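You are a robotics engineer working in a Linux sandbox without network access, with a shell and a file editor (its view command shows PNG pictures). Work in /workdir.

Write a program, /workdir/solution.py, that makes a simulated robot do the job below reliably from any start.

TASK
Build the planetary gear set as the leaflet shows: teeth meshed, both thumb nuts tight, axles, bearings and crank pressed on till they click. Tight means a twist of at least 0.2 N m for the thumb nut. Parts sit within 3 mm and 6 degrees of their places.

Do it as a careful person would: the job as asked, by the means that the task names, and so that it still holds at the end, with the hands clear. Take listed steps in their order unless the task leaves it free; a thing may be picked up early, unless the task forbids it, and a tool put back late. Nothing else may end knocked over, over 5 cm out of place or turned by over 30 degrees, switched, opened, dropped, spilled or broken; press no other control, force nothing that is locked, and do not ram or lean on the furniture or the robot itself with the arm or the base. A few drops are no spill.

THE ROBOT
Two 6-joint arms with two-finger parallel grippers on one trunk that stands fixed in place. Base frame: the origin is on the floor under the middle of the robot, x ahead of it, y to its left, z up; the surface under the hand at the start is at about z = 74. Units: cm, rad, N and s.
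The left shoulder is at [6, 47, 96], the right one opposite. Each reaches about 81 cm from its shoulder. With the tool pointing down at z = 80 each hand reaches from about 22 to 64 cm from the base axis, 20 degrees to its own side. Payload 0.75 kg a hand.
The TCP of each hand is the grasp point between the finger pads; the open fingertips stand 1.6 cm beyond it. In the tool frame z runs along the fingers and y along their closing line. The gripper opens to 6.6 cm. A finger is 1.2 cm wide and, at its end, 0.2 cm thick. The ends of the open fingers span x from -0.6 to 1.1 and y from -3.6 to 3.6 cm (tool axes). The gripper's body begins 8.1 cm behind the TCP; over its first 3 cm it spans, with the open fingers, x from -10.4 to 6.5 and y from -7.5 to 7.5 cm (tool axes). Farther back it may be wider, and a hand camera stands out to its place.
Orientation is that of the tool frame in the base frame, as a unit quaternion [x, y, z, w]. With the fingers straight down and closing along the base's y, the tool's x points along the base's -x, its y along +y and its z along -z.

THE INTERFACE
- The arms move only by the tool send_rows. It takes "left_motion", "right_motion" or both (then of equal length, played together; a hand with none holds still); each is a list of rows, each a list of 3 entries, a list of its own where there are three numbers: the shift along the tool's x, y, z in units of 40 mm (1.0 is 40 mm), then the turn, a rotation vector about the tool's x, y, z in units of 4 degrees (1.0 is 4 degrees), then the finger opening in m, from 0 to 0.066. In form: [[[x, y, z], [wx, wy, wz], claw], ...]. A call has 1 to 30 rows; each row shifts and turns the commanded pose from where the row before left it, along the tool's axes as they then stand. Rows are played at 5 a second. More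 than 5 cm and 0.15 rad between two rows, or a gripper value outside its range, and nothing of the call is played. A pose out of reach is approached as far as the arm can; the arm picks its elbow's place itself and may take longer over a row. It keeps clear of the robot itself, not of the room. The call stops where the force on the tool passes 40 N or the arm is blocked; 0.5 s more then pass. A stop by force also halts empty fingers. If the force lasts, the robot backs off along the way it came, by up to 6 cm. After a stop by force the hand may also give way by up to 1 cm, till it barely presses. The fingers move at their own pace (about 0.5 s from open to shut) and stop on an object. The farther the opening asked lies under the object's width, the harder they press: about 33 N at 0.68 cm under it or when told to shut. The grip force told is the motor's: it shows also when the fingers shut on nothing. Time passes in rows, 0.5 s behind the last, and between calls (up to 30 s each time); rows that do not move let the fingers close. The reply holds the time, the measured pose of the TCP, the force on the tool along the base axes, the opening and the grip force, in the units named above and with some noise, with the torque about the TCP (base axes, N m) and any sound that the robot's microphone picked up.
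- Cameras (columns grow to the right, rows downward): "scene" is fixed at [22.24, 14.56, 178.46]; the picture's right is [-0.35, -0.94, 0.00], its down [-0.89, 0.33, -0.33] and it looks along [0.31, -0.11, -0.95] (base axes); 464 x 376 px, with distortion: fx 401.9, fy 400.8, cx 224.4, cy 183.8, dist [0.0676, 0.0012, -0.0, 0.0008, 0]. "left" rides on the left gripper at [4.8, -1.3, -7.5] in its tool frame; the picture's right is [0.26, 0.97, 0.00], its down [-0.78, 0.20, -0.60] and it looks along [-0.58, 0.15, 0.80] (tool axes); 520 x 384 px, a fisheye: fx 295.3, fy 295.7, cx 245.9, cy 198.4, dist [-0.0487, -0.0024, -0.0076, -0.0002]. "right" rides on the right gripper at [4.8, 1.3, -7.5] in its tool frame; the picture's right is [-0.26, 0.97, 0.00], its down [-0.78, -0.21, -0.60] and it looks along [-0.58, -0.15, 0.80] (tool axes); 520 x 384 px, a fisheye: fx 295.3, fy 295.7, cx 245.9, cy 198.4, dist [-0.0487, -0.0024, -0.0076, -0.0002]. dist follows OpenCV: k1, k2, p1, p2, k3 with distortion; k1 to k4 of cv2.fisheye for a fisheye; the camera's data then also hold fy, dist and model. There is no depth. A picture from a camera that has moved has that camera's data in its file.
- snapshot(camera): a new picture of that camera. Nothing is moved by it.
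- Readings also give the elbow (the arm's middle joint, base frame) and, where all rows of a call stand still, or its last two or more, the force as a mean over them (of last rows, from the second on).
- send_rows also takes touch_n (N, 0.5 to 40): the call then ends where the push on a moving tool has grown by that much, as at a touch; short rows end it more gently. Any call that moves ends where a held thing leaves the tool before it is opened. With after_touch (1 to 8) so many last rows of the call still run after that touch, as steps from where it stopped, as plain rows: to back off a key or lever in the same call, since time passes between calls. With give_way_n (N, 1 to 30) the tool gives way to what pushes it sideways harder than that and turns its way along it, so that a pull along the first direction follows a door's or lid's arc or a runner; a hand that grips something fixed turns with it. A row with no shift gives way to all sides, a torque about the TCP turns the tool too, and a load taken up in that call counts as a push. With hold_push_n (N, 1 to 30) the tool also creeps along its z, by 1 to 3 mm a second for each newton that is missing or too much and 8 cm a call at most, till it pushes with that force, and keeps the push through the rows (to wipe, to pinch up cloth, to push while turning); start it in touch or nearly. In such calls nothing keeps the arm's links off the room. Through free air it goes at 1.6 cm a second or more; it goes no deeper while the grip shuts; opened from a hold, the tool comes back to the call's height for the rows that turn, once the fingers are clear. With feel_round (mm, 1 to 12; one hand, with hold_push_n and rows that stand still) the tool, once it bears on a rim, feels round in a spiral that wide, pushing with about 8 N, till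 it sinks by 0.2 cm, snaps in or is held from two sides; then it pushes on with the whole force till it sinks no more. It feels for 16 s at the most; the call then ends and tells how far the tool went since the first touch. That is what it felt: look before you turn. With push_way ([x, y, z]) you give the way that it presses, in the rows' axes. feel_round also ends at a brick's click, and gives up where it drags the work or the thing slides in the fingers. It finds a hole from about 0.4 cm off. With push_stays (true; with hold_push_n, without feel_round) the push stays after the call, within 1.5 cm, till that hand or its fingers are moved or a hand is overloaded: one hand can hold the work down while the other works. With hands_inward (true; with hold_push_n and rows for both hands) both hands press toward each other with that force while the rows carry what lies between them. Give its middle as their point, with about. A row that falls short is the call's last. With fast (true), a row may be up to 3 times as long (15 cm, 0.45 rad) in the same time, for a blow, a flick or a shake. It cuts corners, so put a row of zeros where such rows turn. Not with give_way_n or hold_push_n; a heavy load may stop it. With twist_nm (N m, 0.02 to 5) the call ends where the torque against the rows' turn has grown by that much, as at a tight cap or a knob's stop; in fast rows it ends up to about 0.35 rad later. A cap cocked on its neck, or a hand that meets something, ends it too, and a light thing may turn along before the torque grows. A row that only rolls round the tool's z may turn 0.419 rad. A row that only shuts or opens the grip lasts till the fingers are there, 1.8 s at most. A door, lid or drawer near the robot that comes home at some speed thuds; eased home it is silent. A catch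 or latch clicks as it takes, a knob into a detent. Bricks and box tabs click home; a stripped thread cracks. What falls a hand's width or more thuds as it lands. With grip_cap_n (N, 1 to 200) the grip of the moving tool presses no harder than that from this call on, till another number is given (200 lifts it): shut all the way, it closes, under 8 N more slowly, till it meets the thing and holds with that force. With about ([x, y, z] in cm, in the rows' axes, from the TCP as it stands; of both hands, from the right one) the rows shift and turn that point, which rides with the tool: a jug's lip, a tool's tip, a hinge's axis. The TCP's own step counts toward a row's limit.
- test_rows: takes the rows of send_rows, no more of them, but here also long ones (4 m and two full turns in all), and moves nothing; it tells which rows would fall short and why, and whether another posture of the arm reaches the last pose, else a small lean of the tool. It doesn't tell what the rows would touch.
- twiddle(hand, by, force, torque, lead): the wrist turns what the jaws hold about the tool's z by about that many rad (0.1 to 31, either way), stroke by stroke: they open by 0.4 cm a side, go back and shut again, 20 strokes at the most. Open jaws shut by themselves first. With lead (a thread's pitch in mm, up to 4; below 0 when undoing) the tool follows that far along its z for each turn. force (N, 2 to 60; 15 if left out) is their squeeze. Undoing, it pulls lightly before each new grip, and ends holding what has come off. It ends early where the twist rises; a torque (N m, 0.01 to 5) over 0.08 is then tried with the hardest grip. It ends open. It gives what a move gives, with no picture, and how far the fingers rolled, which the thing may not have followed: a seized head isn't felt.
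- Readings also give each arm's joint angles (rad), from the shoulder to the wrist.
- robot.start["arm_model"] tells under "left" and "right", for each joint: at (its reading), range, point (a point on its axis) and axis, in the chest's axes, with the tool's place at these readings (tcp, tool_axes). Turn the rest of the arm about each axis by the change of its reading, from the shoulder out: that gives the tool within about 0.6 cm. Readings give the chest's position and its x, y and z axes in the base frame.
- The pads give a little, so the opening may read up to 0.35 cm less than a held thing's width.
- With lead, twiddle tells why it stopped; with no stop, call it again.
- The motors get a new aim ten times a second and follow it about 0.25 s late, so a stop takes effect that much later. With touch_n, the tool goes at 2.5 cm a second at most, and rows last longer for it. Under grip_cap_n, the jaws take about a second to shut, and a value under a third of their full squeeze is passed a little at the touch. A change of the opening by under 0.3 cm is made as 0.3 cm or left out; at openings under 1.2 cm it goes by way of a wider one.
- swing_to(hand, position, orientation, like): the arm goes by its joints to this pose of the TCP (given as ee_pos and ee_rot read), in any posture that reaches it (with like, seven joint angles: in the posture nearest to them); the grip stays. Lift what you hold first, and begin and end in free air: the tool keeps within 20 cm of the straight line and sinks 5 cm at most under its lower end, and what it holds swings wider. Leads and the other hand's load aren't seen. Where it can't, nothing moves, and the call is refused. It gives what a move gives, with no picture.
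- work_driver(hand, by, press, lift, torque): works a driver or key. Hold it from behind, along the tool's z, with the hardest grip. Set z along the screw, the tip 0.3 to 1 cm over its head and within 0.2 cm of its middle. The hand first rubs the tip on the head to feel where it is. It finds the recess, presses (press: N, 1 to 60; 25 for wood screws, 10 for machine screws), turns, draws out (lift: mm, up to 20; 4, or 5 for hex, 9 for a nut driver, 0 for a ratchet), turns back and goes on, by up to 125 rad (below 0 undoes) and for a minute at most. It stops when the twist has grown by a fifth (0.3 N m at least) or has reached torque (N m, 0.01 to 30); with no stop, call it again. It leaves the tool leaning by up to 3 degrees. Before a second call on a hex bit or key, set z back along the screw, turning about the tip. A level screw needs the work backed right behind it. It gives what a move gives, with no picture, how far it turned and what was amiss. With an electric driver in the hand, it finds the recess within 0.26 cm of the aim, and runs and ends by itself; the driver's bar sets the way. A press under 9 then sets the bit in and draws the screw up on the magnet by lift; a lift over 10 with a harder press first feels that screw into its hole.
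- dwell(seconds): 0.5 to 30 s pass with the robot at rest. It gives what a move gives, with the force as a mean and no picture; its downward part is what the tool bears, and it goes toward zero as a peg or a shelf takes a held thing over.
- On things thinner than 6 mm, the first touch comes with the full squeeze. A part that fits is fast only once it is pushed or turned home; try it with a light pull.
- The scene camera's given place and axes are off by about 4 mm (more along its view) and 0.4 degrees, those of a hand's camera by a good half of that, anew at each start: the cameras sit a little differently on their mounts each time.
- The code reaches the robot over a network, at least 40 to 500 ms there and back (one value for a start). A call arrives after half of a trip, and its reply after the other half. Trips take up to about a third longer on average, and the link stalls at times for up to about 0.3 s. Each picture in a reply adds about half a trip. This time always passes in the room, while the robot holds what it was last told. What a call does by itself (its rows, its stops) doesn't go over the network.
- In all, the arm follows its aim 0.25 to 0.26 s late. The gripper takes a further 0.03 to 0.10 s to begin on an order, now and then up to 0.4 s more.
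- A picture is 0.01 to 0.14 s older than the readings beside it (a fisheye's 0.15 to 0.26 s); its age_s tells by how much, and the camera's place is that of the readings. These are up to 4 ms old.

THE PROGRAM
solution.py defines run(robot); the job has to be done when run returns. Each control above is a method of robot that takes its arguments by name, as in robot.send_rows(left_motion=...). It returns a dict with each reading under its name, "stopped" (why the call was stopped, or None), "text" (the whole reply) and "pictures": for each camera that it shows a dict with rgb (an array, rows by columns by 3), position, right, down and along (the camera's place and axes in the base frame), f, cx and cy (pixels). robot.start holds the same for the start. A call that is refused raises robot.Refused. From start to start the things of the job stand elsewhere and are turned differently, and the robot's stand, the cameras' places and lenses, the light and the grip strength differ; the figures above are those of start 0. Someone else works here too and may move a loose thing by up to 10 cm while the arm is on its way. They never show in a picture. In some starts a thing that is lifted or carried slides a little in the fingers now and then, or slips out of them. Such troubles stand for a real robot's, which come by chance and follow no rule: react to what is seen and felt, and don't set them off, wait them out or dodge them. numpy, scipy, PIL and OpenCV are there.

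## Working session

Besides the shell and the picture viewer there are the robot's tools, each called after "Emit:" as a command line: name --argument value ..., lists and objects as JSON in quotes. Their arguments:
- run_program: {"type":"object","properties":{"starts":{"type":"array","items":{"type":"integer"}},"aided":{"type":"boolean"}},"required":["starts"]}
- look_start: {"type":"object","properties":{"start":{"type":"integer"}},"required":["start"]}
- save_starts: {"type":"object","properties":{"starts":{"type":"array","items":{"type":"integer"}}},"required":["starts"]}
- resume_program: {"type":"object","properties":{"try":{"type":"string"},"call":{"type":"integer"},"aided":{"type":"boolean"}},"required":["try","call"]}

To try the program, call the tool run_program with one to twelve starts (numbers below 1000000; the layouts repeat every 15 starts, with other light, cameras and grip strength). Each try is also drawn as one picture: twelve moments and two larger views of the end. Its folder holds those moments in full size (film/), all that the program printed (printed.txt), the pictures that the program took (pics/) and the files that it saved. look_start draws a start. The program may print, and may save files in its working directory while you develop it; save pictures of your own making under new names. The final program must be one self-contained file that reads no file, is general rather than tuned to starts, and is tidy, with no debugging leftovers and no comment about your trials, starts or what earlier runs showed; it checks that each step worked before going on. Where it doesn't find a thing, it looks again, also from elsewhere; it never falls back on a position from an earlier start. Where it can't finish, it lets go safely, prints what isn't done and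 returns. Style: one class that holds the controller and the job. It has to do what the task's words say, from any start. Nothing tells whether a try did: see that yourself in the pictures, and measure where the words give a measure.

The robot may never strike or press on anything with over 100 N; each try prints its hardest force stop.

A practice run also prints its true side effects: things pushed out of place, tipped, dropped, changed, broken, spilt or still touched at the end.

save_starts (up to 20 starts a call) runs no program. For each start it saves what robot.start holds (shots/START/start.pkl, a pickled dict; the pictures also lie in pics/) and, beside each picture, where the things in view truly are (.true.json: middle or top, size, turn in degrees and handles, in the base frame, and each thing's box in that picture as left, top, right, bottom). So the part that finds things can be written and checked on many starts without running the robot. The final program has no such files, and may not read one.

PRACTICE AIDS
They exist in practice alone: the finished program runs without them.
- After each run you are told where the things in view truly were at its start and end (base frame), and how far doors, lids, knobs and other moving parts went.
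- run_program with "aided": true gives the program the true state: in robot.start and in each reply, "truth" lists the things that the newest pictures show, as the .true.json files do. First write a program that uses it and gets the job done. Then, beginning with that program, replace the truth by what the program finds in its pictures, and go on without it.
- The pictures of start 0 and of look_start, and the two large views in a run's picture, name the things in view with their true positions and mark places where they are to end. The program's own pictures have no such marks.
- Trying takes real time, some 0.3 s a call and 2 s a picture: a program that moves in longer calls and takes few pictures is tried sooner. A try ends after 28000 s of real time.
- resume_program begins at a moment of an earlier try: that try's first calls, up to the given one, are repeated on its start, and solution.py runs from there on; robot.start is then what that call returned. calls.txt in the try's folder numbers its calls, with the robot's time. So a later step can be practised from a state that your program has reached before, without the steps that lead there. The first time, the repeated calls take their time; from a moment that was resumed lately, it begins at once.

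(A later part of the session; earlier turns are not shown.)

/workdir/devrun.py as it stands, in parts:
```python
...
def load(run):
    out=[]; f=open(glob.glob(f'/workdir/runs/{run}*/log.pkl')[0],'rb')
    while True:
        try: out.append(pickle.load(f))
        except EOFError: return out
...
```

```bash
cd /workdir && cat src/a_head.py src/b_shapes.py
```

```text
"""Builds the planetary gear set of the leaflet with two soft arms and their cameras.

Lengths are in cm, poses are 4 x 4 matrices in the base frame unless a name says otherwise.
"""
import cv2
import numpy as np
from scipy.optimize import least_squares
from scipy.spatial.transform import Rotation

TABLE = 74.0
UP = np.array([0.0, 0.0, 1.0])
SHOULDER = {"left": np.array([6.0, 47.0, 96.0]), "right": np.array([6.0, -47.0, 96.0])}
MIRROR = {"left": -1, "right": 1}
JOINT_LOW = np.array([-3.05, -1.81, 0.04, -3.05, -1.83, -3.05])
JOINT_HIGH = np.array([3.05, 1.22, 3.10, 3.05, 2.19, 3.05])
# Half the range of commands over which friction keeps each joint still (rad).
DEAD_BAND = np.array([2.5, 14.0, 10.0, 6.0, 7.0, 5.5]) * 1e-3
# The middle of the fingers' ends in the tool frame, and their widest opening.
TIPS = np.array([0.3, 0.0, 1.6])
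OPEN = 6.6


# ---------------------------------------------------------------- geometry

def rot_z(angle):
    c, s = np.cos(angle), np.sin(angle)
    return np.array([[c, -s, 0.0], [s, c, 0.0], [0.0, 0.0, 1.0]])


def rot_y(angle):
    c, s = np.cos(angle), np.sin(angle)
    return np.array([[c, 0.0, s], [0.0, 1.0, 0.0], [-s, 0.0, c]])


def turn(vector):
    return Rotation.from_rotvec(vector).as_matrix()


def turn_vector(matrix):
    return Rotation.from_matrix(matrix).as_rotvec()


def pose(place, axes=None):
    out = np.eye(4)
    out[:3, 3] = place
    if axes is not None:
        out[:3, :3] = axes
    return out


def upright(x, y, z=TABLE, yaw=0.0):
    return pose([x, y, z], rot_z(yaw))


def inverse(frame):
    return pose(-frame[:3, 3] @ frame[:3, :3], frame[:3, :3].T)


def apply(frame, points):
    return np.asarray(points) @ frame[:3, :3].T + frame[:3, 3]


def shifted(frame, by):
    return pose(frame[:3, 3] + by, frame[:3, :3])


def raised(frame, height):
    return shifted(frame, height * UP)


def difference(goal, frame):
    """The shift and the turn, along the base's axes, that take frame to goal."""
    return np.r_[goal[:3, 3] - frame[:3, 3], turn_vector(goal[:3, :3] @ frame[:3, :3].T)]


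def moved(frame, step):
    return pose(frame[:3, 3] + step[:3], turn(step[3:]) @ frame[:3, :3])


def yaw_of(frame):
    return np.arctan2(frame[1, 0] - frame[0, 1], frame[0, 0] + frame[1, 1])


def lean_of(frame):
    """The angle between a frame's z and the vertical, in degrees."""
    return np.degrees(np.arccos(np.clip(frame[2, 2], -1, 1)))


def wrap(angle, period=2 * np.pi):
    return (angle + period / 2) % period - period / 2


def heading(angle):
    return np.array([np.cos(angle), np.sin(angle), 0.0])


def apart(a, b):
    """The level distance of two places."""
    return np.linalg.norm(np.asarray(a)[..., :2] - np.asarray(b)[..., :2], axis=-1)


def hand_pose(tips, azimuth, tilt=0.0):
    """The tool with its fingertips at a place, facing the azimuth and pointing ahead by the tilt."""
    axes = rot_z(azimuth) @ rot_y(np.pi - tilt)
    return pose(np.asarray(tips) - axes @ TIPS, axes)


def bearing(hand, place):
    x, y = np.asarray(place)[:2] - SHOULDER[hand][:2]
    return np.arctan2(y, x)


def arm_pose(hand, joints):
    m = MIRROR[hand]
    waist = rot_z(m * joints[0])
    forearm = waist @ rot_y(joints[1] + joints[2])
    wrist = SHOULDER[hand] + waist @ rot_y(joints[1]) @ [5.955, 0.0, 30.0] + 30.0 * forearm[:, 2]
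    axes = forearm @ rot_z(m * joints[3]) @ rot_y(joints[4]) @ rot_z(m * joints[5])
    return pose(wrist + 19.98 * axes[:, 2], axes)


def arm_joints(hand, tool):
    """The joints that reach a pose with elbow up and wrist bent down, or None."""
    m = MIRROR[hand]
    wrist = tool[:3, 3] - 19.98 * tool[:3, 2] - SHOULDER[hand]
    upper, crook = np.hypot(5.955, 30.0), np.arctan2(5.955, 30.0)
    cosine = (wrist @ wrist - upper ** 2 - 30.0 ** 2) / (2 * upper * 30.0)
    if abs(cosine) > 1:
        return None
    elbow, waist = np.arccos(cosine), np.arctan2(wrist[1], wrist[0])
    pitch = (np.arctan2(np.hypot(wrist[0], wrist[1]), wrist[2])
             - np.arctan2(30.0 * np.sin(elbow), upper + 30.0 * cosine))
    rest = (rot_z(waist) @ rot_y(pitch + elbow)).T @ tool[:3, :3]
    return np.array([m * waist, pitch - crook, elbow + crook, m * np.arctan2(rest[1, 2], rest[0, 2]),
                     np.arccos(np.clip(rest[2, 2], -1, 1)), m * np.arctan2(rest[2, 1], -rest[2, 0])])


def within_reach(hand, tool):
    """Whether a pose lies well inside the arm's reach and away from its straight postures."""
    joints = arm_joints(hand, tool)
    return (joints is not None and joints[2] > 0.72 and joints[4] > 0.3 and abs(joints[3]) < 1.5
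            and np.all(joints > JOINT_LOW + 0.25) and np.all(joints < JOINT_HIGH - [.2, .12, .2, .2, .2, .25]))


# ---------------------------------------------------------------- the parts

def circle(radius, x=0.0, y=0.0, count=36):
    angle = np.arange(count) * 2 * np.pi / count
    return np.c_[x + radius * np.cos(angle), y + radius * np.sin(angle)]


def polygon(corners, spacing):
    corners = np.asarray(corners, float)
    sides = zip(corners, np.roll(corners, -1, axis=0))
    return np.vstack([np.linspace(a, b, max(1, round(np.linalg.norm(b - a) / spacing)), endpoint=False)
                      for a, b in sides])


def rectangle(half_x, half_y, spacing):
    return polygon([[half_x, half_y], [-half_x, half_y], [-half_x, -half_y], [half_x, -half_y]], spacing)


def toothed(count, flank, spacing):
    """A gear's outline with a tooth on the x axis; flank lists (radius, half width) from root to tip."""
    flank = np.asarray(flank, float)
    tooth = np.vstack([flank * [1, -1], flank[::-1]])
    return polygon(np.vstack([tooth @ rot_z(2 * np.pi * k / count)[:2, :2].T for k in range(count)]), spacing)


def shape(colour, solids, marks=()):
    """A part as the cameras see it, standing on z = 0.

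    Solids are prisms (outlines, bottom, top) of one colour. Marks are level outlines
    (points, height, colour) with that colour on their left.
    """
    return {"colour": colour, "solids": solids, "marks": list(marks),
            "radius": max(np.linalg.norm(lines[0], axis=1).max() for lines, _, _ in solids),
            "height": max(top for _, _, top in solids)}


PLATE_TOP = 1.4
POST_TOP = 7.8
POSTS = np.array([[8.0, 0.0, 0.0], [-8.0, 0.0, 0.0]])
AXLES = np.array([[3.6, 0.0, 0.0], [-3.6, 0.0, 0.0], [0.0, 3.6, 0.0], [0.0, -3.6, 0.0]])
PINION = toothed(12, [[1.4, .23], [1.8, .19], [2.03, .07]], 0.16)
SEAL = [(circle(0.92), 0.7, "dark"), (circle(0.6, count=20)[::-1], 0.7, "dark")]
SHAPES = {
    "plate": shape("grey", [([rectangle(9.8, 7.2, 0.45)], 0, PLATE_TOP)],
                   [(circle(0.4, x, y, 14), PLATE_TOP, "dark") for x, y, _ in AXLES]),
    "bearing": shape(None, [([circle(1.1)], 0, 0.7)], SEAL),
    "axle": shape("grey", [([circle(0.4, count=16)], 0, 4.2), ([circle(0.65, count=24)], 1.2, 1.4)]),
    "ring": shape("blue", [([circle(6.6, count=120), toothed(36, [[5.76, .26], [5.15, .08]], 0.3)[::-1]], 0, 1.4)]),
    "planet": shape("yellow", [([PINION], 0, 1.0), ([circle(0.9)], 1.0, 2.6)],
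                    [(circle(0.43, count=20), 2.6, "dark")]),
    "sun": shape("red", [([PINION], 0.6, 1.6), ([circle(0.9)], 1.6, 3.2)]),
    "sleeve": shape("white", [([circle(0.9)], 0, 3.4)], [(circle(0.45, count=20), 3.4, "dark")]),
    "bridge": shape("orange", [([rectangle(9.4, 1.6, 0.4)], 0, 1.0)],
                    [(circle(0.45, x, 0, 14), 1.0, "dark") for x, _, _ in POSTS]),
    "nut": shape("dark", [([circle(1.45)], 0, 1.4)], [(circle(0.62, count=20)[::-1], 1.4, "dark")]),
    "collar": shape("green", [([circle(0.8)], 0, 1.1)], [(circle(0.43, count=20), 1.1, "dark")]),
    "crank": shape("green", [([circle(2.6, count=60)], 0, 1.6)]),
    "knob": shape("purple", [([circle(0.75)], 0, 2.6)]),
}


def finger_sections(opening, side):
    """The corners of one finger's cross-sections from its end to its root, in the tool frame."""
    sections = [(0.0, -0.2, 0.82, 0.1), (2.5, -1.1, 1.3, 1.35), (5.0, -2.1, 2.0, 2.55), (5.8, -2.4, 2.85, 2.85),
                (6.6, -2.7, 3.1, 3.0), (7.5, -2.6, 2.6, 3.0), (9.3, -2.1, 2.1, 3.0)]
    return np.array([[[x, side * (opening / 2 + y), TIPS[2] - depth]
                      for x, y in ((back, .1 * depth), (front, .1 * depth), (front, outer), (back, outer))]
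                     for depth, back, front, outer in sections])


def hand_points(hand, opening):
    """Points all over the fingers, the gripper's body and its camera, in the tool frame."""
    points = []
    for side in (1, -1):
        sections = finger_sections(opening, side)
        rings = np.concatenate([np.linspace(sections, np.roll(sections, 1, axis=1), 4, endpoint=False)[k]
                                for k in range(4)], axis=1)
        points.append(np.linspace(rings[:-1], rings[1:], 3, endpoint=False).reshape(-1, 3))
    points.append([[x, y, -7.8] for x in (-2.5, 0, 2.5) for y in np.arange(-7.5, 7.6, 1.5)])
    points.append([[x, 1.3 * MIRROR[hand] + y, z] for x, z in ((4, -8), (5, -7.4), (6.4, -8.6)) for y in (-1, 0, 1)])
    points.append([[x, y, -10.5] for x in (-5, -8, -10.5) for y in (-2.5, 0, 2.5)])
    return np.vstack(points)


def finger_outline(hand):
    """Points and tangents on the edges of the open fingers' ends, in the tool frame."""
    points, tangents = [], []
    for side in (1, -1):
        near = side == MIRROR[hand]
        back, front = np.array([-0.2, -0.008, 1.616]), np.array([0.82, -0.008, 1.616])
        edges = [([1.18, 1.09, -0.384], front + [0, 0.136 * near, 0], 12), (front, back, 7),
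                 (back, [-1.275, 0.294, -1.384], 14)]
        for start, end, count in edges:
            line = (np.linspace(start, end, count + 4)[2:-2] + [0, OPEN / 2, 0]) * [1, side, 1]
            points.append(line)
            tangents.append(np.tile(side * (line[1] - line[0]), (count, 1)))
    return np.vstack(points), np.vstack(tangents)
```

```bash
cd /workdir && cat src/c_vision.py src/d_control.py
```

```text
# ---------------------------------------------------------------- seeing

# How much a pixel looks like each colour, from the logarithms of its green and blue shares
# and of its brightness, all counted from the wood of the table.
COLOURS = {
    "grey": lambda g, b, light: 1.6 * np.clip(b, -0.1, 0.5),
    "dark": lambda g, b, light: -light,
    "white": lambda g, b, light: 2.0 * (light + (2 * b - g) / 3),
    "yellow": lambda g, b, light: 1.5 * np.clip(g - b - 1.5 * np.abs(g), -0.25, 0.6),
    "orange": lambda g, b, light: 0.7 * np.clip(-b - 2 * np.abs(g + 0.43), -0.7, 0.9),
    "red": lambda g, b, light: np.clip(-g - 0.1, 0, 0.9),
    "blue": lambda g, b, light: np.clip(b - 0.3, 0, 1.0),
    "green": lambda g, b, light: np.clip(g - 0.05, 0, 0.8),
    "purple": lambda g, b, light: 1.5 * np.clip(np.minimum(b + 0.1, b - 2 * g), 0, 0.6),
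}


def camera_pose(picture):
    axes = np.array([picture["right"], picture["down"], picture["along"]], float).T
    return pose(picture["position"], Rotation.from_matrix(axes).as_matrix())


def project(view, points):
    """The pixels of points that are given in the camera's frame."""
    x, y, z = np.moveaxis(points, -1, 0)
    k = view["dist"]
    if view["model"] == "fisheye":
        off = np.hypot(x, y) + 1e-12
        angle = np.minimum(np.arctan2(off, z), 1.3)
        a2 = angle ** 2
        scale = angle * (1 + a2 * (k[0] + a2 * (k[1] + a2 * (k[2] + a2 * k[3])))) / off
        x, y = x * scale, y * scale
    else:
        x, y = x / z, y / z
        r2 = x * x + y * y
        scale = 1 + r2 * (k[0] + r2 * (k[1] + r2 * k[4]))
        x, y = (x * scale + 2 * k[2] * x * y + k[3] * (r2 + 2 * x * x),
                y * scale + k[2] * (r2 + 2 * y * y) + 2 * k[3] * x * y)
    return np.stack([view["f"] * x + view["cx"], view["fy"] * y + view["cy"]], axis=-1)


def pixels_of(view, points):
    return project(view, apply(inverse(view["eye"]), points))


def on_level(view, pixels, height):
    """Where the rays through pixels meet the level of that height."""
    lens = np.array([[view["f"], 0, view["cx"]], [0, view["fy"], view["cy"]], [0, 0, 1]])
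    undistort = cv2.fisheye.undistortPoints if view["model"] == "fisheye" else cv2.undistortPoints
    flat = undistort(np.asarray(pixels, float).reshape(-1, 1, 2), lens, np.asarray(view["dist"], float))[:, 0]
    rays = np.c_[flat, np.ones(len(flat))] @ view["eye"][:3, :3].T
    origin = view["eye"][:3, 3]
    return origin + rays * ((height - origin[2]) / np.minimum(rays[:, 2], -1e-3))[:, None]


def sample(image, pixels, outside=None):
    grid = pixels.reshape(len(pixels), -1, 2).astype(np.float32)
    border = cv2.BORDER_REPLICATE if outside is None else cv2.BORDER_CONSTANT
    values = cv2.remap(image, grid, None, cv2.INTER_LINEAR, borderMode=border, borderValue=outside or 0)
    return values.reshape(pixels.shape[:-1] + image.shape[2:])


def make_view(picture, eye):
    """A picture made ready for measuring, taken from the pose eye."""
    view = {key: picture[key] for key in ("f", "fy", "cx", "cy", "dist", "model")}
    smooth = cv2.GaussianBlur(np.asarray(picture["rgb"], np.float32), (0, 0), 0.7)
    rows, columns = np.indices(smooth.shape[:2])
    blind = np.hypot(columns - view["cx"], rows - view["cy"]) > 0.94 * view["f"]
    view.update(eye=eye, rgb=smooth, wood=np.zeros(3), maps={}, blind=blind.astype(np.uint8) * 255)
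    return view


def wood_colour(view):
    """The logarithm of the table's colour in a view, or None where too little of it shows."""
    grid = np.stack(np.meshgrid(np.arange(42.0, 74), np.arange(-55.0, 55), [TABLE]), axis=-1).reshape(-1, 3)
    pixels = pixels_of(view, grid)
    colours = sample(view["rgb"], pixels)[sample(view["blind"], pixels, 255) == 0]
    colours = colours[(colours[:, 0] > 1.25 * colours[:, 2]) & (colours[:, 0] > 70) & (colours[:, 0] < 250)]
    return np.log(np.median(colours, axis=0) + 12) if len(colours) > 60 else None


def shares(view):
    if "shares" not in view["maps"]:
        red, green, blue = np.moveaxis((np.log(view["rgb"] + 12) - view["wood"]).astype(np.float32), -1, 0)
        view["maps"]["shares"] = green - red, blue - red, (red + green + blue) / 3
    return view["maps"]["shares"]


def colour_map(view, colour):
    if colour not in view["maps"]:
        view["maps"][colour] = COLOURS[colour](*shares(view))
    return view["maps"][colour]


def fill(mask, outlines):
    cv2.fillPoly(mask, [np.round(np.clip(line, -3000, 3000) * 16).astype(np.int32) for line in outlines],
                 255, shift=4)


def paint(view, part, frame, mask=None):
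    """Marks the pixels that a part covers."""
    mask = np.zeros_like(view["blind"]) if mask is None else mask
    seen = inverse(view["eye"]) @ frame
    for lines, bottom, top in part["solids"]:
        low, high = ([project(view, apply(seen, np.c_[line, np.full(len(line), z)])) for line in lines]
                     for z in (bottom, top))
        for share in np.linspace(0, 1, int(min(np.abs(high[0] - low[0]).max() / 1.5, 80)) + 2):
            fill(mask, [a + share * (b - a) for a, b in zip(low, high)])
    return mask


def paint_fingers(view, mount, opening):
    """Marks the pixels that the fingers of a camera's own hand cover."""
    mask = np.zeros_like(view["blind"])
    for side in (1, -1):
        sections = finger_sections(opening, side)
        pixels = project(view, apply(inverse(mount), np.linspace(sections, np.roll(sections, 1, axis=1), 4)))
        for k in range(len(sections) - 1):
            fill(mask, [cv2.convexHull(pixels[:, k:k + 2].reshape(-1, 2).astype(np.float32))[:, 0]])
    return mask


def edge_pixels(view, seen, points, tangents):
    """The pixels of edge points, and the directions there from the edges' left to their right."""
    pixels = project(view, apply(seen, points))
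    along = project(view, apply(seen, points + 0.01 * tangents)) - pixels
    along /= np.linalg.norm(along, axis=1, keepdims=True) + 1e-12
    return pixels, np.c_[-along[:, 1], along[:, 0]]


def outline(view, part, frame):
    """The points, tangents and colours of the edges that a part shows to a view."""
    seen = inverse(view["eye"]) @ frame
    eye = inverse(seen)[:3, 3]
    pieces = []

    def level(line, heights):
        along = np.roll(line, -1, axis=0) - np.roll(line, 1, axis=0)
        along /= np.linalg.norm(along, axis=1, keepdims=True)
        return np.c_[line, np.broadcast_to(heights, len(line))], np.c_[along, np.zeros(len(line))]

    for lines, bottom, top in part["solids"] if part["colour"] else ():
        for line in lines:
            points, along = level(line, top)
            facing = ((eye - points) * np.cross(along, UP)).sum(axis=1)
            points[facing > 0, 2] = bottom
            pieces.append((points, along))
            heights = np.arange(bottom + 0.12, top - 0.05, 0.16)
            for k in np.flatnonzero((facing > 0) != (np.roll(facing, 1) > 0)) if len(line) <= 60 else ():
                corner = line[k] if abs(facing[k]) < abs(facing[k - 1]) else line[k - 1]
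                pieces.append((np.c_[np.tile(corner, (len(heights), 1)), heights],
                               np.tile(-UP if facing[k] > 0 else UP, (len(heights), 1))))
    edges = []
    if pieces:
        points, tangents = (np.vstack(column) for column in zip(*pieces))
        pixels, normals = edge_pixels(view, seen, points, tangents)
        covered = paint(view, part, frame)
        keep = (sample(covered, pixels + 2.2 * normals) < 60) & (sample(covered, pixels - 1.2 * normals) > 190)
        edges.append((points[keep], tangents[keep], np.full(keep.sum(), part["colour"], object)))
    for line, height, colour in part["marks"]:
        edges.append((*level(line, height), np.full(len(line), colour, object)))
    return tuple(np.concatenate(column) for column in zip(*edges))


def contrast(view, colours, inner, outer):
    out = np.zeros(inner.shape[:-1], np.float32)
    for colour in set(colours):
        mine = colours == colour
        out[mine] = sample(colour_map(view, colour), inner[mine]) - sample(colour_map(view, colour), outer[mine])
    return out


def find_edges(view, colours, pixels, normals, reach):
    """How far along each normal the best edge lies, and whether there is one."""
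    steps = np.arange(-reach, reach + 0.01, 0.5)
    line = pixels[:, None] + steps[:, None] * normals[:, None]
    drop = contrast(view, colours, line - normals[:, None], line + normals[:, None])
    best = np.argmax(np.minimum(drop, 0.25 + 0.3 * drop) * (1 - 0.3 * (steps / reach) ** 2), axis=1)
    across = steps[best, None] + np.arange(-2.5, 2.51, 0.5)
    profile = sample(view["rgb"], pixels[:, None] + across[..., None] * normals[:, None])
    change = profile[:, :1] - profile[:, -1:]
    inside = ((profile - profile[:, -1:]) * change).sum(axis=2) / ((change ** 2).sum(axis=2) + 1e-6)
    offsets = steps[best] + 0.5 * np.clip(inside[:, 1:-1], 0, 1).sum(axis=1) - 2.25
    return offsets, drop[np.arange(len(best)), best] > 0.09


def best_shift(view, colours, pixels, normals, reach):
    """The shift in the picture that lays an outline best onto edges."""
    steps = np.linspace(-reach, reach, 2 * int(reach / 1.5) + 1)
    shifts = np.stack(np.meshgrid(steps, steps), axis=-1).reshape(-1, 2)
    grid = pixels[:, None] + shifts
    drop = contrast(view, colours, grid - 1.5 * normals[:, None], grid + 1.5 * normals[:, None])
    score = np.clip(drop, -0.1, 0.4).sum(axis=0) * (1 - 0.15 * (shifts ** 2).sum(axis=1) / reach ** 2)
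    return shifts[np.argmax(score)]


def fit_edges(view, edges_at, guess, spread, search=0, blind=None):
    """Moves a frame until its edges lie on those of the picture.

    spread is how far the guess may be off along and about the base's axes, search how many pixels
    it may be off. Gives the frame, the share of the edge points in sight that were found, their
    number, and the information (inverse covariance) that the picture held about the frame.
    """
    blind = view["blind"] if blind is None else view["blind"] | blind
    blind = cv2.dilate(blind, np.ones((5, 5), np.uint8))
    prior = np.diag(1 / np.asarray(spread, float) ** 2)
    to_eye, frame = inverse(view["eye"]), guess
    for stage, reach in enumerate(([search] if search else []) + [5, 3, 2, 2]):
        points, tangents, colours = edges_at(frame)
        pixels, normals = edge_pixels(view, to_eye @ frame, points, tangents) if len(points) else (points, points)
        shown = sample(blind, pixels, 255) == 0 if len(points) else np.zeros(0, bool)
        if shown.sum() < 8:
            return guess, 0.0, 0, np.zeros((6, 6))
        points, colours, pixels, normals = points[shown], colours[shown], pixels[shown], normals[shown]
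        if search and stage == 0:
            goals, found = pixels + best_shift(view, colours, pixels, normals, search), np.ones(len(points), bool)
        else:
            offsets, found = find_edges(view, colours, pixels, normals, reach)
            goals = pixels + offsets[:, None] * normals
        trust = found / (0.25 ** 2 * max(1.0, found.sum() / 20))
        for _ in range(4):
            world = apply(frame, points)
            pixels = project(view, apply(to_eye, world))
            miss = ((goals - pixels) * normals).sum(axis=1)
            slope = np.stack([((project(view, apply(to_eye, world + 1e-3 * axis)) - pixels) * normals).sum(axis=1)
                              for axis in np.eye(3)], axis=1) / 1e-3
            slope = np.c_[slope, np.cross(world - frame[:3, 3], slope)]
            weight = trust / (1 + (miss / (0.35 * reach if reach > 2 else 0.7)) ** 2) ** 2
            information = slope.T @ (slope * weight[:, None])
            pull = slope.T @ (weight * miss) + prior @ difference(guess, frame)
            frame = moved(frame, np.linalg.solve(information + prior, pull))
    good = found & (np.abs(miss) < 0.9)
    return frame, good.mean(), int(good.sum()), information


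def fit_part(view, part, guess, spread, search=0, blind=None):
    return fit_edges(view, lambda frame: outline(view, part, frame), guess, spread, search, blind)


class GearSetBuilder:
    """The controller of both arms and the job."""

    def __init__(self, robot):
        self.robot = robot
        self.reply = robot.start
        self.aim = {hand: self.reading(hand) for hand in SHOULDER}
        self.claw = {hand: OPEN for hand in SHOULDER}
        self.lead = {hand: np.zeros(6) for hand in SHOULDER}
        self.given_mount = {hand: inverse(self.reading(hand)) @ camera_pose(robot.start["pictures"][hand])
                            for hand in SHOULDER}
        self.mount = dict(self.given_mount)
        self.joint_error = {hand: np.zeros(6) for hand in SHOULDER}
        self.place_error = {hand: np.zeros(3) for hand in SHOULDER}
        self.wood = {}
        self.sounds = []

    # ------------------------------------------------------------ moving

    def reading(self, hand):
        """The tool's pose as the motors tell it."""
        return pose(self.reply[hand + "_ee_pos"], Rotation.from_quat(self.reply[hand + "_ee_rot"]).as_matrix())

    def motor_joints(self, hand, reading):
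        joints = arm_joints(hand, reading)
        return np.array(self.reply[hand + "_joint angles"])[[0, 1, 3, 4, 5, 6]] if joints is None else joints

    def corrected(self, hand, reading):
        """Where the tool truly is at a reading."""
        joints = self.motor_joints(hand, reading) + self.joint_error[hand]
        return shifted(arm_pose(hand, joints), self.place_error[hand])

    def tool(self, hand):
        return self.corrected(hand, self.reading(hand))

    def tips(self, hand):
        return apply(self.tool(hand), TIPS)

    def opening(self, hand):
        return self.reply[hand + "_gripper_width"]

    def joints_for(self, hand, tool):
        """What the motors read when the tool truly has that pose, or None."""
        joints = arm_joints(hand, shifted(tool, -self.place_error[hand]))
        return None if joints is None else joints - self.joint_error[hand]

    def can_reach(self, hand, tool):
        joints = self.joints_for(hand, tool)
        return joints is not None and within_reach(hand, arm_pose(hand, joints))

    def note(self, hand, reply, aim=None):
        """Takes in a reply, and keeps track of where each joint's command lies in its dead band."""
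        before = self.motor_joints(hand, self.reading(hand))
        commanded = self.motor_joints(hand, self.aim[hand])
        self.reply = reply
        self.aim[hand] = self.reading(hand) if aim is None else aim
        went = self.motor_joints(hand, self.reading(hand)) - before
        lead = self.lead[hand] + self.motor_joints(hand, self.aim[hand]) - commanded - went
        self.lead[hand] = np.clip(lead, -DEAD_BAND, DEAD_BAND)
        return reply

    def play(self, hand, aims, rest=0, **options):
        """Sends the commanded pose through a list of poses, with still rows after them."""
        aims = list(aims) + [aims[-1] if len(aims) else self.aim[hand]] * rest
        for first in range(0, len(aims), 30):
            rows, last = [], self.aim[hand]
            for aim in aims[first:first + 30]:
                step = inverse(last) @ aim
                rows.append([np.round(step[:3, 3] / 4, 7).tolist(),
                             np.round(np.degrees(turn_vector(step[:3, :3])) / 4, 7).tolist(), self.claw[hand] / 100])
                last = aim
            reply = self.robot.send_rows(**{hand + "_motion": rows}, **options)
            self.note(hand, reply, None if reply["stopped"] else last)
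            if reply["stopped"]:
                break
        return self.reply

    def commands(self, hand, goal, pace):
        """The commands that take the tool straight to a pose, ahead of it by the joints' friction."""
        start, now = self.tool(hand), self.motor_joints(hand, self.reading(hand))
        aim = self.motor_joints(hand, self.aim[hand])
        end = self.joints_for(hand, goal)
        if end is None:
            raise RuntimeError("a pose is out of reach")
        lead = self.lead[hand]
        sag = aim - now - lead
        rows = 1.5 * max(np.linalg.norm(goal[:3, 3] - start[:3, 3]) / pace, np.abs(end - now).max() / 0.11,
                         np.linalg.norm(difference(goal, start)[3:]) / 0.1)
        shares_of_way = np.linspace(0, 1, int(np.ceil(max(rows, 1))) + 1)[1:]
        aims, last = [self.aim[hand]], now
        for share in shares_of_way ** 2 * (3 - 2 * shares_of_way):
            between = now + share * (end - now)
            axes = arm_pose(hand, between + self.joint_error[hand])[:3, :3]
            joints = self.joints_for(hand, pose(start[:3, 3] + share * (goal[:3, 3] - start[:3, 3]), axes))
            joints = between if joints is None else joints
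            pull = np.clip((joints - last) / 0.0025, -1, 1)
            lead = lead + np.abs(pull) * np.sign(pull) * np.maximum(0.85 * DEAD_BAND - np.sign(pull) * lead, 0)
            aims += self.bridged(aims[-1], arm_pose(hand, joints + sag + lead))
            last = joints
        return aims[1:]

    @staticmethod
    def bridged(start, end):
        """The poses from one to another in steps that a row may take."""
        step = difference(end, start)
        count = int(max(np.linalg.norm(step[:3]) / 4.8, np.linalg.norm(step[3:]) / 0.145)) + 1
        return [moved(start, step * (k + 1) / count) for k in range(count)]

    def go(self, hand, goal, pace=3.5, rest=0):
        """Moves the tool to a pose, by pace cm a row at the most."""
        return self.play(hand, self.commands(hand, goal, pace), rest)

    def settle(self, hand, goal, level=0.04, height=0.12, point=TIPS):
        """Brings a point of the tool to where the goal has it, against the joints' friction."""
        for _ in range(7):
            tool = self.tool(hand)
            miss = apply(goal, point) - apply(tool, point)
            if (np.hypot(*miss[:2]) < level and abs(miss[2]) < height
                    and np.linalg.norm(difference(goal, tool)[3:]) < 0.012):
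                return True
            self.go(hand, goal, pace=1.5, rest=1)
        return False

    def grip(self, hand, opening, **options):
        self.claw[hand] = float(np.clip(opening, 0, OPEN))
        self.play(hand, [], rest=1, **options)
        return self.opening(hand)

    # ------------------------------------------------------------ looking

    def look(self, camera):
        """A new view; that of a hand knows the tool's pose and leaves out its own fingers."""
        if camera != "scene":
            self.play(camera, [], rest=1)
        picture = self.robot.snapshot(camera=camera)["pictures"][camera]
        if camera == "scene":
            view = make_view(picture, camera_pose(picture))
        else:
            reading = camera_pose(picture) @ inverse(self.given_mount[camera])
            tool = self.corrected(camera, reading)
            view = make_view(picture, tool @ self.mount[camera])
            view.update(reading=reading, tool=tool, rim=view["blind"])
            view["blind"] = view["rim"] | paint_fingers(view, self.mount[camera], self.opening(camera))
        if self.wood.get(camera) is None:
            self.wood[camera] = wood_colour(view)
        if self.wood[camera] is not None:
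            view["wood"] = self.wood[camera]
        return view

    def find_fingers(self, hand, view):
        """Takes the camera's true place on the hand from where it shows the open fingers."""
        points, tangents = finger_outline(hand)
        colours = np.full(len(points), "dark", object)
        local = dict(view, eye=self.given_mount[hand], blind=view["rim"])
        frame, share, _, _ = fit_edges(local, lambda _: (points, tangents, colours), np.eye(4),
                                       [0.4] * 3 + [1e-4] * 3, search=20)
        if share > 0.75:
            self.mount[hand] = inverse(frame) @ self.given_mount[hand]
        return share > 0.75

    def calibrate(self, hand, sights):
        """Fits the errors of the joints' readings to sights (reading, plate in the tool frame, weight)."""
        start = self.corrected(hand, sights[0][0]) @ sights[0][1]

        def misses(x):
            plate = upright(x[9], x[10], TABLE, x[11])
            out = [x[:6] / [.02, .02, .02, .06, .04, .08], x[6:9] / 0.4]
            for reading, seen in sights:
                tool = shifted(arm_pose(hand, self.motor_joints(hand, reading) + x[:6]), x[6:9])
                out.append(difference(tool @ seen, plate) / ([0.08] * 3 + [0.005] * 3))
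            return np.concatenate(out)

        fit = least_squares(misses, np.r_[np.zeros(9), start[:2, 3], yaw_of(start)], loss="soft_l1", f_scale=2)
        self.joint_error[hand], self.place_error[hand] = fit.x[:6], fit.x[6:9]
        return upright(fit.x[9], fit.x[10], TABLE, fit.x[11]), np.sqrt(np.mean(fit.fun[9:] ** 2))
```

```bash
cd /workdir && cat devrun.py solution.py build.py mont.py crop.py vis.py
```

```text
"""Logging proxy, checkpoints."""
import pickle, time, numpy as np, glob, copy, os
np.set_printoptions(precision=2,suppress=True,linewidth=200)
class Proxy:
    def __init__(s,robot,n0=0):
        s.r=robot; s.start=robot.start; s.Refused=robot.Refused; s.n=n0; s.f=open('log.pkl','wb'); pickle.dump(('start',0,{},robot.start),s.f); s.last=robot.start
    def __getattr__(s,name):
        def call(**kw):
            try: r=getattr(s.r,name)(**kw)
            except s.r.Refused as e:
                pickle.dump((name,s.n,kw,str(e)),s.f); raise
            s.n+=1; s.last=r; pickle.dump((name,s.n,kw,r),s.f); s.f.flush(); return r
        return call
def load(run):
    out=[]; f=open(glob.glob(f'/workdir/runs/{run}*/log.pkl')[0],'rb')
    while True:
        try: out.append(pickle.load(f))
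        except EOFError: return out
def state(b): return {k:v for k,v in b.__dict__.items() if k!='robot' and not callable(v)}
def checkpoint(b,name):
    pickle.dump((b.robot.n,state(b)),open(f'ck_{name}.pkl','wb')); say('CHECKPOINT',name,b.robot.n)
def restore(cls,robot,run,name):
    n,st=pickle.load(open(glob.glob(f'/workdir/runs/{run}*/ck_{name}.pkl')[0],'rb'))
    b=cls.__new__(cls); b.__dict__.update(st); b.robot=Proxy(robot,n); return b
def say(*a):
    with open('say.txt','a') as f: print(*a,file=f)
def extra(r):
    return ' | '.join(l for l in r['text'].split('\n') if not l.startswith(('t:','left_','right_','chest','left joints','right joints')))
def truth(b,name=None):
    r=b.robot.snapshot(camera='scene'); return [t for t in r['truth'] if name is None or t['name']==name]
import sys; sys.path.insert(0,'/workdir')
from gear import *
from devrun import *
def run(robot):
    b=GearSetBuilder(Proxy(robot)); T=robot.start['truth']
    tb=[t for t in T if t['name']=='gear set base'][0]
    plate=upright(*tb['centre'][:2],TABLE,np.radians(tb['yaw']))
    def viewpose(h,c,height,daz=0,tilt=None,back=0):
        az=bearing(h,c)+daz
        for t in np.radians(np.arange(0,50,3) if tilt is None else np.arange(tilt,50,3)):
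            tips=np.r_[c[:2],height]-heading(az)*((height-c[2])*np.tan(t+0.35)+back)
            P=hand_pose(tips,az,t)
            if b.can_reach(h,P): return P
    views=[]
    def keep(h,tag):
        v=b.look(h); views.append((h,tag,b.robot.n,v['reading'],b.opening(h))); return v
    for h in ('left','right'):
        m=MIRROR[h]
        b.go(h,hand_pose([46,-60*m,90],0)); say(h,'fingers',b.find_fingers(h,b.look(h)),(b.mount[h]-b.given_mount[h])[:3,3])
        sights=[]
        for height,daz,tilt,back in [(90,0,0,0),(86,0.7,0,2),(86,-0.7,0,2),(94,0,0,5),(85,0,25,-3),(86,0,0,6)]:
            P=viewpose(h,plate[:3,3],height,daz,tilt,back)
            if P is None: continue
            b.go(h,P,rest=1); v=keep(h,'plate')
            f,share,n,I=fit_part(v,SHAPES['plate'],plate,[1,1,1,.06,.06,.08],search=30); say(h,share.round(2),n,difference(f,plate))
            if share>0.6: sights.append((v['reading'],inverse(v['tool'])@f))
            pl,rms=b.calibrate(h,sights)
        say('cal',h,rms,b.joint_error[h]*1000,b.place_error[h],difference(pl,plate))
        extra_=[('nut',[49.5,-25.5]),('crank',[49,-48]),('knob',[45,-42])] 
        things=[(t['name'],t['centre'][:2]) for t in T if t['name']!='gear set base' and (t['centre'][1]>0)==(h=='left')]+(extra_ if h=='right' else [])
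        seen={}
        for name,c in things:
            seen[name]=seen.get(name,0)+1
            if seen[name]>2: continue
            for height,daz in ((84,0),(84,0.6)) if c[0]>60 and h=='right' else ((80,0),(80,0.8),(83,-0.8)):
                P=viewpose(h,np.r_[c,75.5],height,daz)
                if P is None or 0: continue
                if P[1,3]>-22 and h=='right' or abs(P[1,3])<8: P=raised(P,4)
                b.go(h,raised(b.tool(h),max(0,86-b.tips(h)[2]))) ; b.go(h,raised(P,max(0,86-height))); b.go(h,P,rest=1); keep(h,name)
        b.go(h,raised(b.tool(h),6))
        if h=='left': b.go(h,hand_pose([35,40,100],0))
    pickle.dump(views,open('views.pkl','wb')); checkpoint(b,'cal')
import glob
open('/workdir/gear.py','w').write(''.join(open(f).read() for f in sorted(glob.glob('/workdir/src/*.py'))))
import cv2,glob,numpy as np,sys
def mont(ims,cols,k=1,out='/workdir/v/b.png',labels=None):
    ims=[cv2.resize(i,None,fx=k,fy=k,interpolation=cv2.INTER_CUBIC) if k!=1 else i.copy() for i in ims]
    H=max(i.shape[0] for i in ims);W=max(i.shape[1] for i in ims)
    ims=[cv2.copyMakeBorder(i,0,H-i.shape[0],0,W-i.shape[1],0) for i in ims]
    if labels:
        for i,l in zip(ims,labels): cv2.putText(i,str(l),(3,14),0,0.5,(0,0,0),3); cv2.putText(i,str(l),(3,14),0,0.5,(0,255,255),1)
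    while len(ims)%cols: ims.append(ims[0]*0)
    cv2.imwrite(out,np.vstack([np.hstack(ims[r:r+cols]) for r in range(0,len(ims),cols)]))
if __name__=='__main__':
    run,cols,k=sys.argv[1],int(sys.argv[2]),float(sys.argv[3])
    fs=sorted(glob.glob(f'/workdir/runs/{run}*/pics/*.png'))
    fs=[f for f in fs if '/000_' not in f]
    idx=eval('list(range(len(fs)))['+sys.argv[4]+']') if ':' in sys.argv[4] else [int(x) for x in sys.argv[4].split(',')]
    box=[int(x) for x in sys.argv[5:9]] if len(sys.argv)>5 else None
    ims=[cv2.imread(fs[i]) for i in idx]
    if box: ims=[i[box[1]:box[3],box[0]:box[2]] for i in ims]
    ims=[cv2.rotate(i,cv2.ROTATE_180) if 'scene' not in fs[j] else i for i,j in zip(ims,idx)]
    mont(ims,cols,k,labels=[f'{i}:'+fs[i].split('/')[-1][:-4] for i in idx]); print(len(fs))
import cv2,glob,sys,numpy as np
from mont import mont
# usage: crop.py run cols k  file:x0,y0,x1,y1 (coordinates in the picture turned by 180 deg)
run,cols,k=sys.argv[1],int(sys.argv[2]),float(sys.argv[3]); ims=[];lab=[]
for a in sys.argv[4:]:
    n,b=(a.split(':')+[''])[:2]
    f=sorted(glob.glob(f'/workdir/runs/{run}*/pics/{n}*.png'))[0]; im=cv2.imread(f)
    if 'scene' not in f: im=cv2.rotate(im,cv2.ROTATE_180)
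    if b: x0,y0,x1,y1=map(int,b.split(',')); im=im[y0:y1,x0:x1]
    ims.append(im); lab.append(a)
mont(ims,cols,k,labels=lab)
import numpy as np, cv2
from scipy.spatial.transform import Rotation as Rot
def campose(p): return np.array(p['position'],float), Rot.from_matrix(np.array([p['right'],p['down'],p['along']]).T).as_matrix()
def proj(p,Xc):
    x,y,z=Xc[...,0],Xc[...,1],Xc[...,2]; r=np.hypot(x,y)+1e-12; k=p['dist']
    if p['model']=='fisheye':
        t=np.arctan2(r,z); t2=t*t; s=t*(1+t2*(k[0]+t2*(k[1]+t2*(k[2]+t2*k[3]))))/r
        return np.stack([p['f']*x*s+p['cx'],p['fy']*y*s+p['cy']],-1)
    x,y=x/z,y/z; r2=x*x+y*y; s=1+r2*(k[0]+r2*(k[1]+r2*k[4]))
    return np.stack([p['f']*(x*s+2*k[2]*x*y+k[3]*(r2+2*x*x))+p['cx'],p['fy']*(y*s+k[2]*(r2+2*y*y)+2*k[3]*x*y)+p['cy']],-1)
def unproj(p,uv):
    uv=np.asarray(uv,float).reshape(-1,1,2)
    K=np.array([[p['f'],0,p['cx']],[0,p['fy'],p['cy']],[0,0,1]]); d=np.asarray(p['dist'],float)
    n=(cv2.fisheye.undistortPoints(uv,K,d) if p['model']=='fisheye' else cv2.undistortPoints(uv,K,d)).reshape(-1,2)
    r=np.c_[n,np.ones(len(n))]; return r/np.linalg.norm(r,axis=1)[:,None]
def circ(c,r,n=24):
    a=np.arange(n)*2*np.pi/n; e=np.c_[np.cos(a),np.sin(a),0*a]; return np.array(c)+r*e, e
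def seg(a,b,nrm,n):
    t=(np.arange(n)+.5)/n; return np.array(a)+t[:,None]*(np.array(b)-np.array(a)), np.tile(np.array(nrm,float),(n,1))
def draw(im,uv,col=(0,255,0),k=1):
    for u in uv:
        if np.all(np.abs(u)<5000): cv2.circle(im,(int(round(((u[0]+.5)*k-.5)*16)),int(round(((u[1]+.5)*k-.5)*16))),12,col,-1,cv2.LINE_AA,4)
def bgr(p,k=1):
    im=cv2.cvtColor(np.ascontiguousarray(p['rgb']),cv2.COLOR_RGB2BGR)
    return cv2.resize(im,None,fx=k,fy=k,interpolation=cv2.INTER_CUBIC) if k!=1 else im
```

View /workdir/start0/pics/000_scene.png

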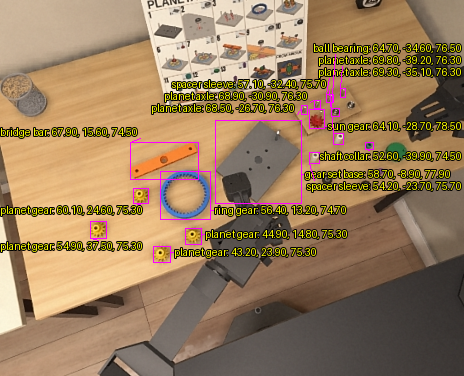

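```bash
cd /workdir && sed -i "s/extra_=\[.*\] */extra_=[('nut',[47.2,-24.4]),('crank',[48.0,-45.5]),('knob',[44.2,-38.6])]/" solution.py && grep extra_= solution.py && ls shots/0 shots/0/pics && python3 -c "
import json
for t in json.load(open('shots/0/pics/000_scene.true.json')) if True else []: print(t)
" | head -30
```

```text
        extra_=[('nut',[47.2,-24.4]),('crank',[48.0,-45.5]),('knob',[44.2,-38.6])]
shots/0:
pics
start.pkl

shots/0/pics:
000_left.json
000_left.png
000_left.true.json
000_right.json
000_right.png
000_right.true.json
000_scene.json
000_scene.png
000_scene.true.json
time_s
things
```

Emit:
run_program --starts '[0]' --aided true

```text
start 0: the program ran to its end; ended at 387 s after 237 calls; force stops 0; side effects: none; picture: runs/009_start0/film.png
truly, at the start (base frame, cm): gear set base middle [58.7, -8.9, 77.9], turned -60.0 degrees; planet gear middle [44.9, 14.8, 75.3], turned -82.0 degrees; planet gear middle [43.2, 23.9, 75.3], turned -72.0 degrees; planet gear middle [60.1, 24.6, 75.3], turned -102.0 degrees; planet gear middle [54.9, 37.5, 75.3], turned -48.0 degrees; ring gear middle [56.4, 13.2, 74.7], turned -96.0 degrees; sun gear middle [64.1, -28.7, 78.5], turned -84.0 degrees; bridge bar middle [67.9, 15.6, 74.5], turned -85.0 degrees; spacer sleeve middle [54.2, -23.7, 75.7], turned -95.0 degrees; spacer sleeve middle [57.1, -32.4, 75.7], turned -118.0 degrees; shaft collar middle [52.6, -39.9, 74.5], turned -119.0 degrees; planet axle middle [68.5, -26.7, 76.3], turned -84.0 degrees; planet axle middle [68.9, -30.9, 76.3], turned -84.0 degrees; planet axle middle [69.3, -35.1, 76.3], turned -84.0 degrees; planet axle middle [69.8, -39.2, 76.3], turned -84.0 degrees; ball bearing middle [64.7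, -34.6, 76.5], turned -84.0 degrees
truly, at the end (base frame, cm): gear set base middle [58.7, -8.9, 77.9], turned -60.0 degrees; planet gear middle [44.9, 14.8, 75.3], turned -82.0 degrees; planet gear middle [43.2, 23.9, 75.3], turned -72.0 degrees; planet gear middle [60.1, 24.6, 75.3], turned -102.0 degrees; planet gear middle [54.9, 37.5, 75.3], turned -48.0 degrees; ring gear middle [55.2, 8.9, 74.7], turned -96.0 degrees; sun gear middle [64.1, -28.7, 78.5], turned -84.0 degrees; bridge bar middle [67.9, 15.6, 74.5], turned -85.0 degrees; spacer sleeve middle [54.2, -23.7, 75.7], turned -95.0 degrees; spacer sleeve middle [57.1, -32.4, 75.7], turned -118.0 degrees; shaft collar middle [52.6, -39.9, 74.5], turned -119.0 degrees; planet axle middle [68.5, -26.7, 76.3], turned -84.0 degrees; planet axle middle [68.9, -30.9, 76.3], turned -84.0 degrees; planet axle middle [69.3, -35.1, 76.3], turned -84.0 degrees; planet axle middle [69.8, -39.2, 76.3], turned -84.0 degrees; ball bearing middle [64.7, -34.6, 76.5], turned -84.0 degrees
```

```bash
cd /workdir && cat runs/009*/say.txt; ls runs/009*/pics | wc -l; python3 -c "
import pickle
v=pickle.load(open('runs/009_start0/views.pkl','rb'))
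print([(i,h[0],t) for i,(h,t,n,r,o) in enumerate(v)])
"; python3 mont.py 009 5 0.75 0:25
```

```text
left fingers True [-0.02  0.02 -0.05]
left 0.98 183 [ 0.3   0.27  0.37 -0.01  0.02  0.05]
left 0.94 177 [ 0.46  0.22  0.57 -0.01 -0.01  0.04]
left 0.84 163 [-0.24 -0.78 -0.42 -0.01 -0.02  0.01]
left 0.99 205 [-0.04 -0.4   0.09 -0.    0.    0.  ]
left 0.99 172 [-0.   -0.28  0.05 -0.    0.01 -0.  ]
left 0.98 181 [ 0.02 -0.21  0.03 -0.    0.01  0.  ]
cal left 1.4902658144279068 [ -2.02   6.68   1.62   7.98 -12.3  -58.55] [-0.  0.  0.] [ 0.02 -0.29  0.    0.    0.    0.  ]
right fingers True [-0.04  0.02  0.04]
right 0.87 163 [ 0.73 -0.14  0.49  0.   -0.02 -0.08]
right 0.69 120 [ 0.46  0.36 -0.17 -0.01  0.03 -0.08]
right 0.7 126 [-0.45  1.13 -0.18 -0.02  0.02  0.07]
right 0.96 172 [-0.1   0.85  0.15  0.01 -0.01  0.02]
right 0.87 166 [-0.31  0.51  0.27  0.   -0.01  0.02]
right 0.95 169 [-0.22  0.65  0.05  0.   -0.01  0.01]
cal right 1.2159868635251727 [ -0.01   8.26 -12.65  16.07  15.99 -91.61] [-0.    0.   -0.28] [-0.19  0.65  0.    0.    0.    0.01]
CHECKPOINT cal 237
110
[(0, 'l', 'plate'), (1, 'l', 'plate'), (2, 'l', 'plate'), (3, 'l', 'plate'), (4, 'l', 'plate'), (5, 'l', 'plate'), (6, 'l', 'planet gear'), (7, 'l', 'planet gear'), (8, 'l', 'planet gear'), (9, 'l', 'planet gear'), (10, 'l', 'planet gear'), (11, 'l', 'planet gear'), (12, 'l', 'ring gear'), (13, 'l', 'ring gear'), (14, 'l', 'ring gear'), (15, 'l', 'bridge bar'), (16, 'l', 'bridge bar'), (17, 'l', 'bridge bar'), (18, 'r', 'plate'), (19, 'r', 'plate'), (20, 'r', 'plate'), (21, 'r', 'plate'), (22, 'r', 'plate'), (23, 'r', 'plate'), (24, 'r', 'sun gear'), (25, 'r', 'sun gear'), (26, 'r', 'spacer sleeve'), (27, 'r', 'spacer sleeve'), (28, 'r', 'spacer sleeve'), (29, 'r', 'spacer sleeve'), (30, 'r', 'spacer sleeve'),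 (31, 'r', 'spacer sleeve'), (32, 'r', 'shaft collar'), (33, 'r', 'shaft collar'), (34, 'r', 'shaft collar'), (35, 'r', 'planet axle'), (36, 'r', 'planet axle'), (37, 'r', 'planet axle'), (38, 'r', 'planet axle'), (39, 'r', 'ball bearing'), (40, 'r', 'ball bearing'), (41, 'r', 'nut'), (42, 'r', 'nut'), (43, 'r', 'nut'), (44, 'r', 'crank'), (45, 'r', 'crank'), (46, 'r', 'crank'), (47, 'r', 'knob'), (48, 'r', 'knob'), (49, 'r', 'knob')]
52
```

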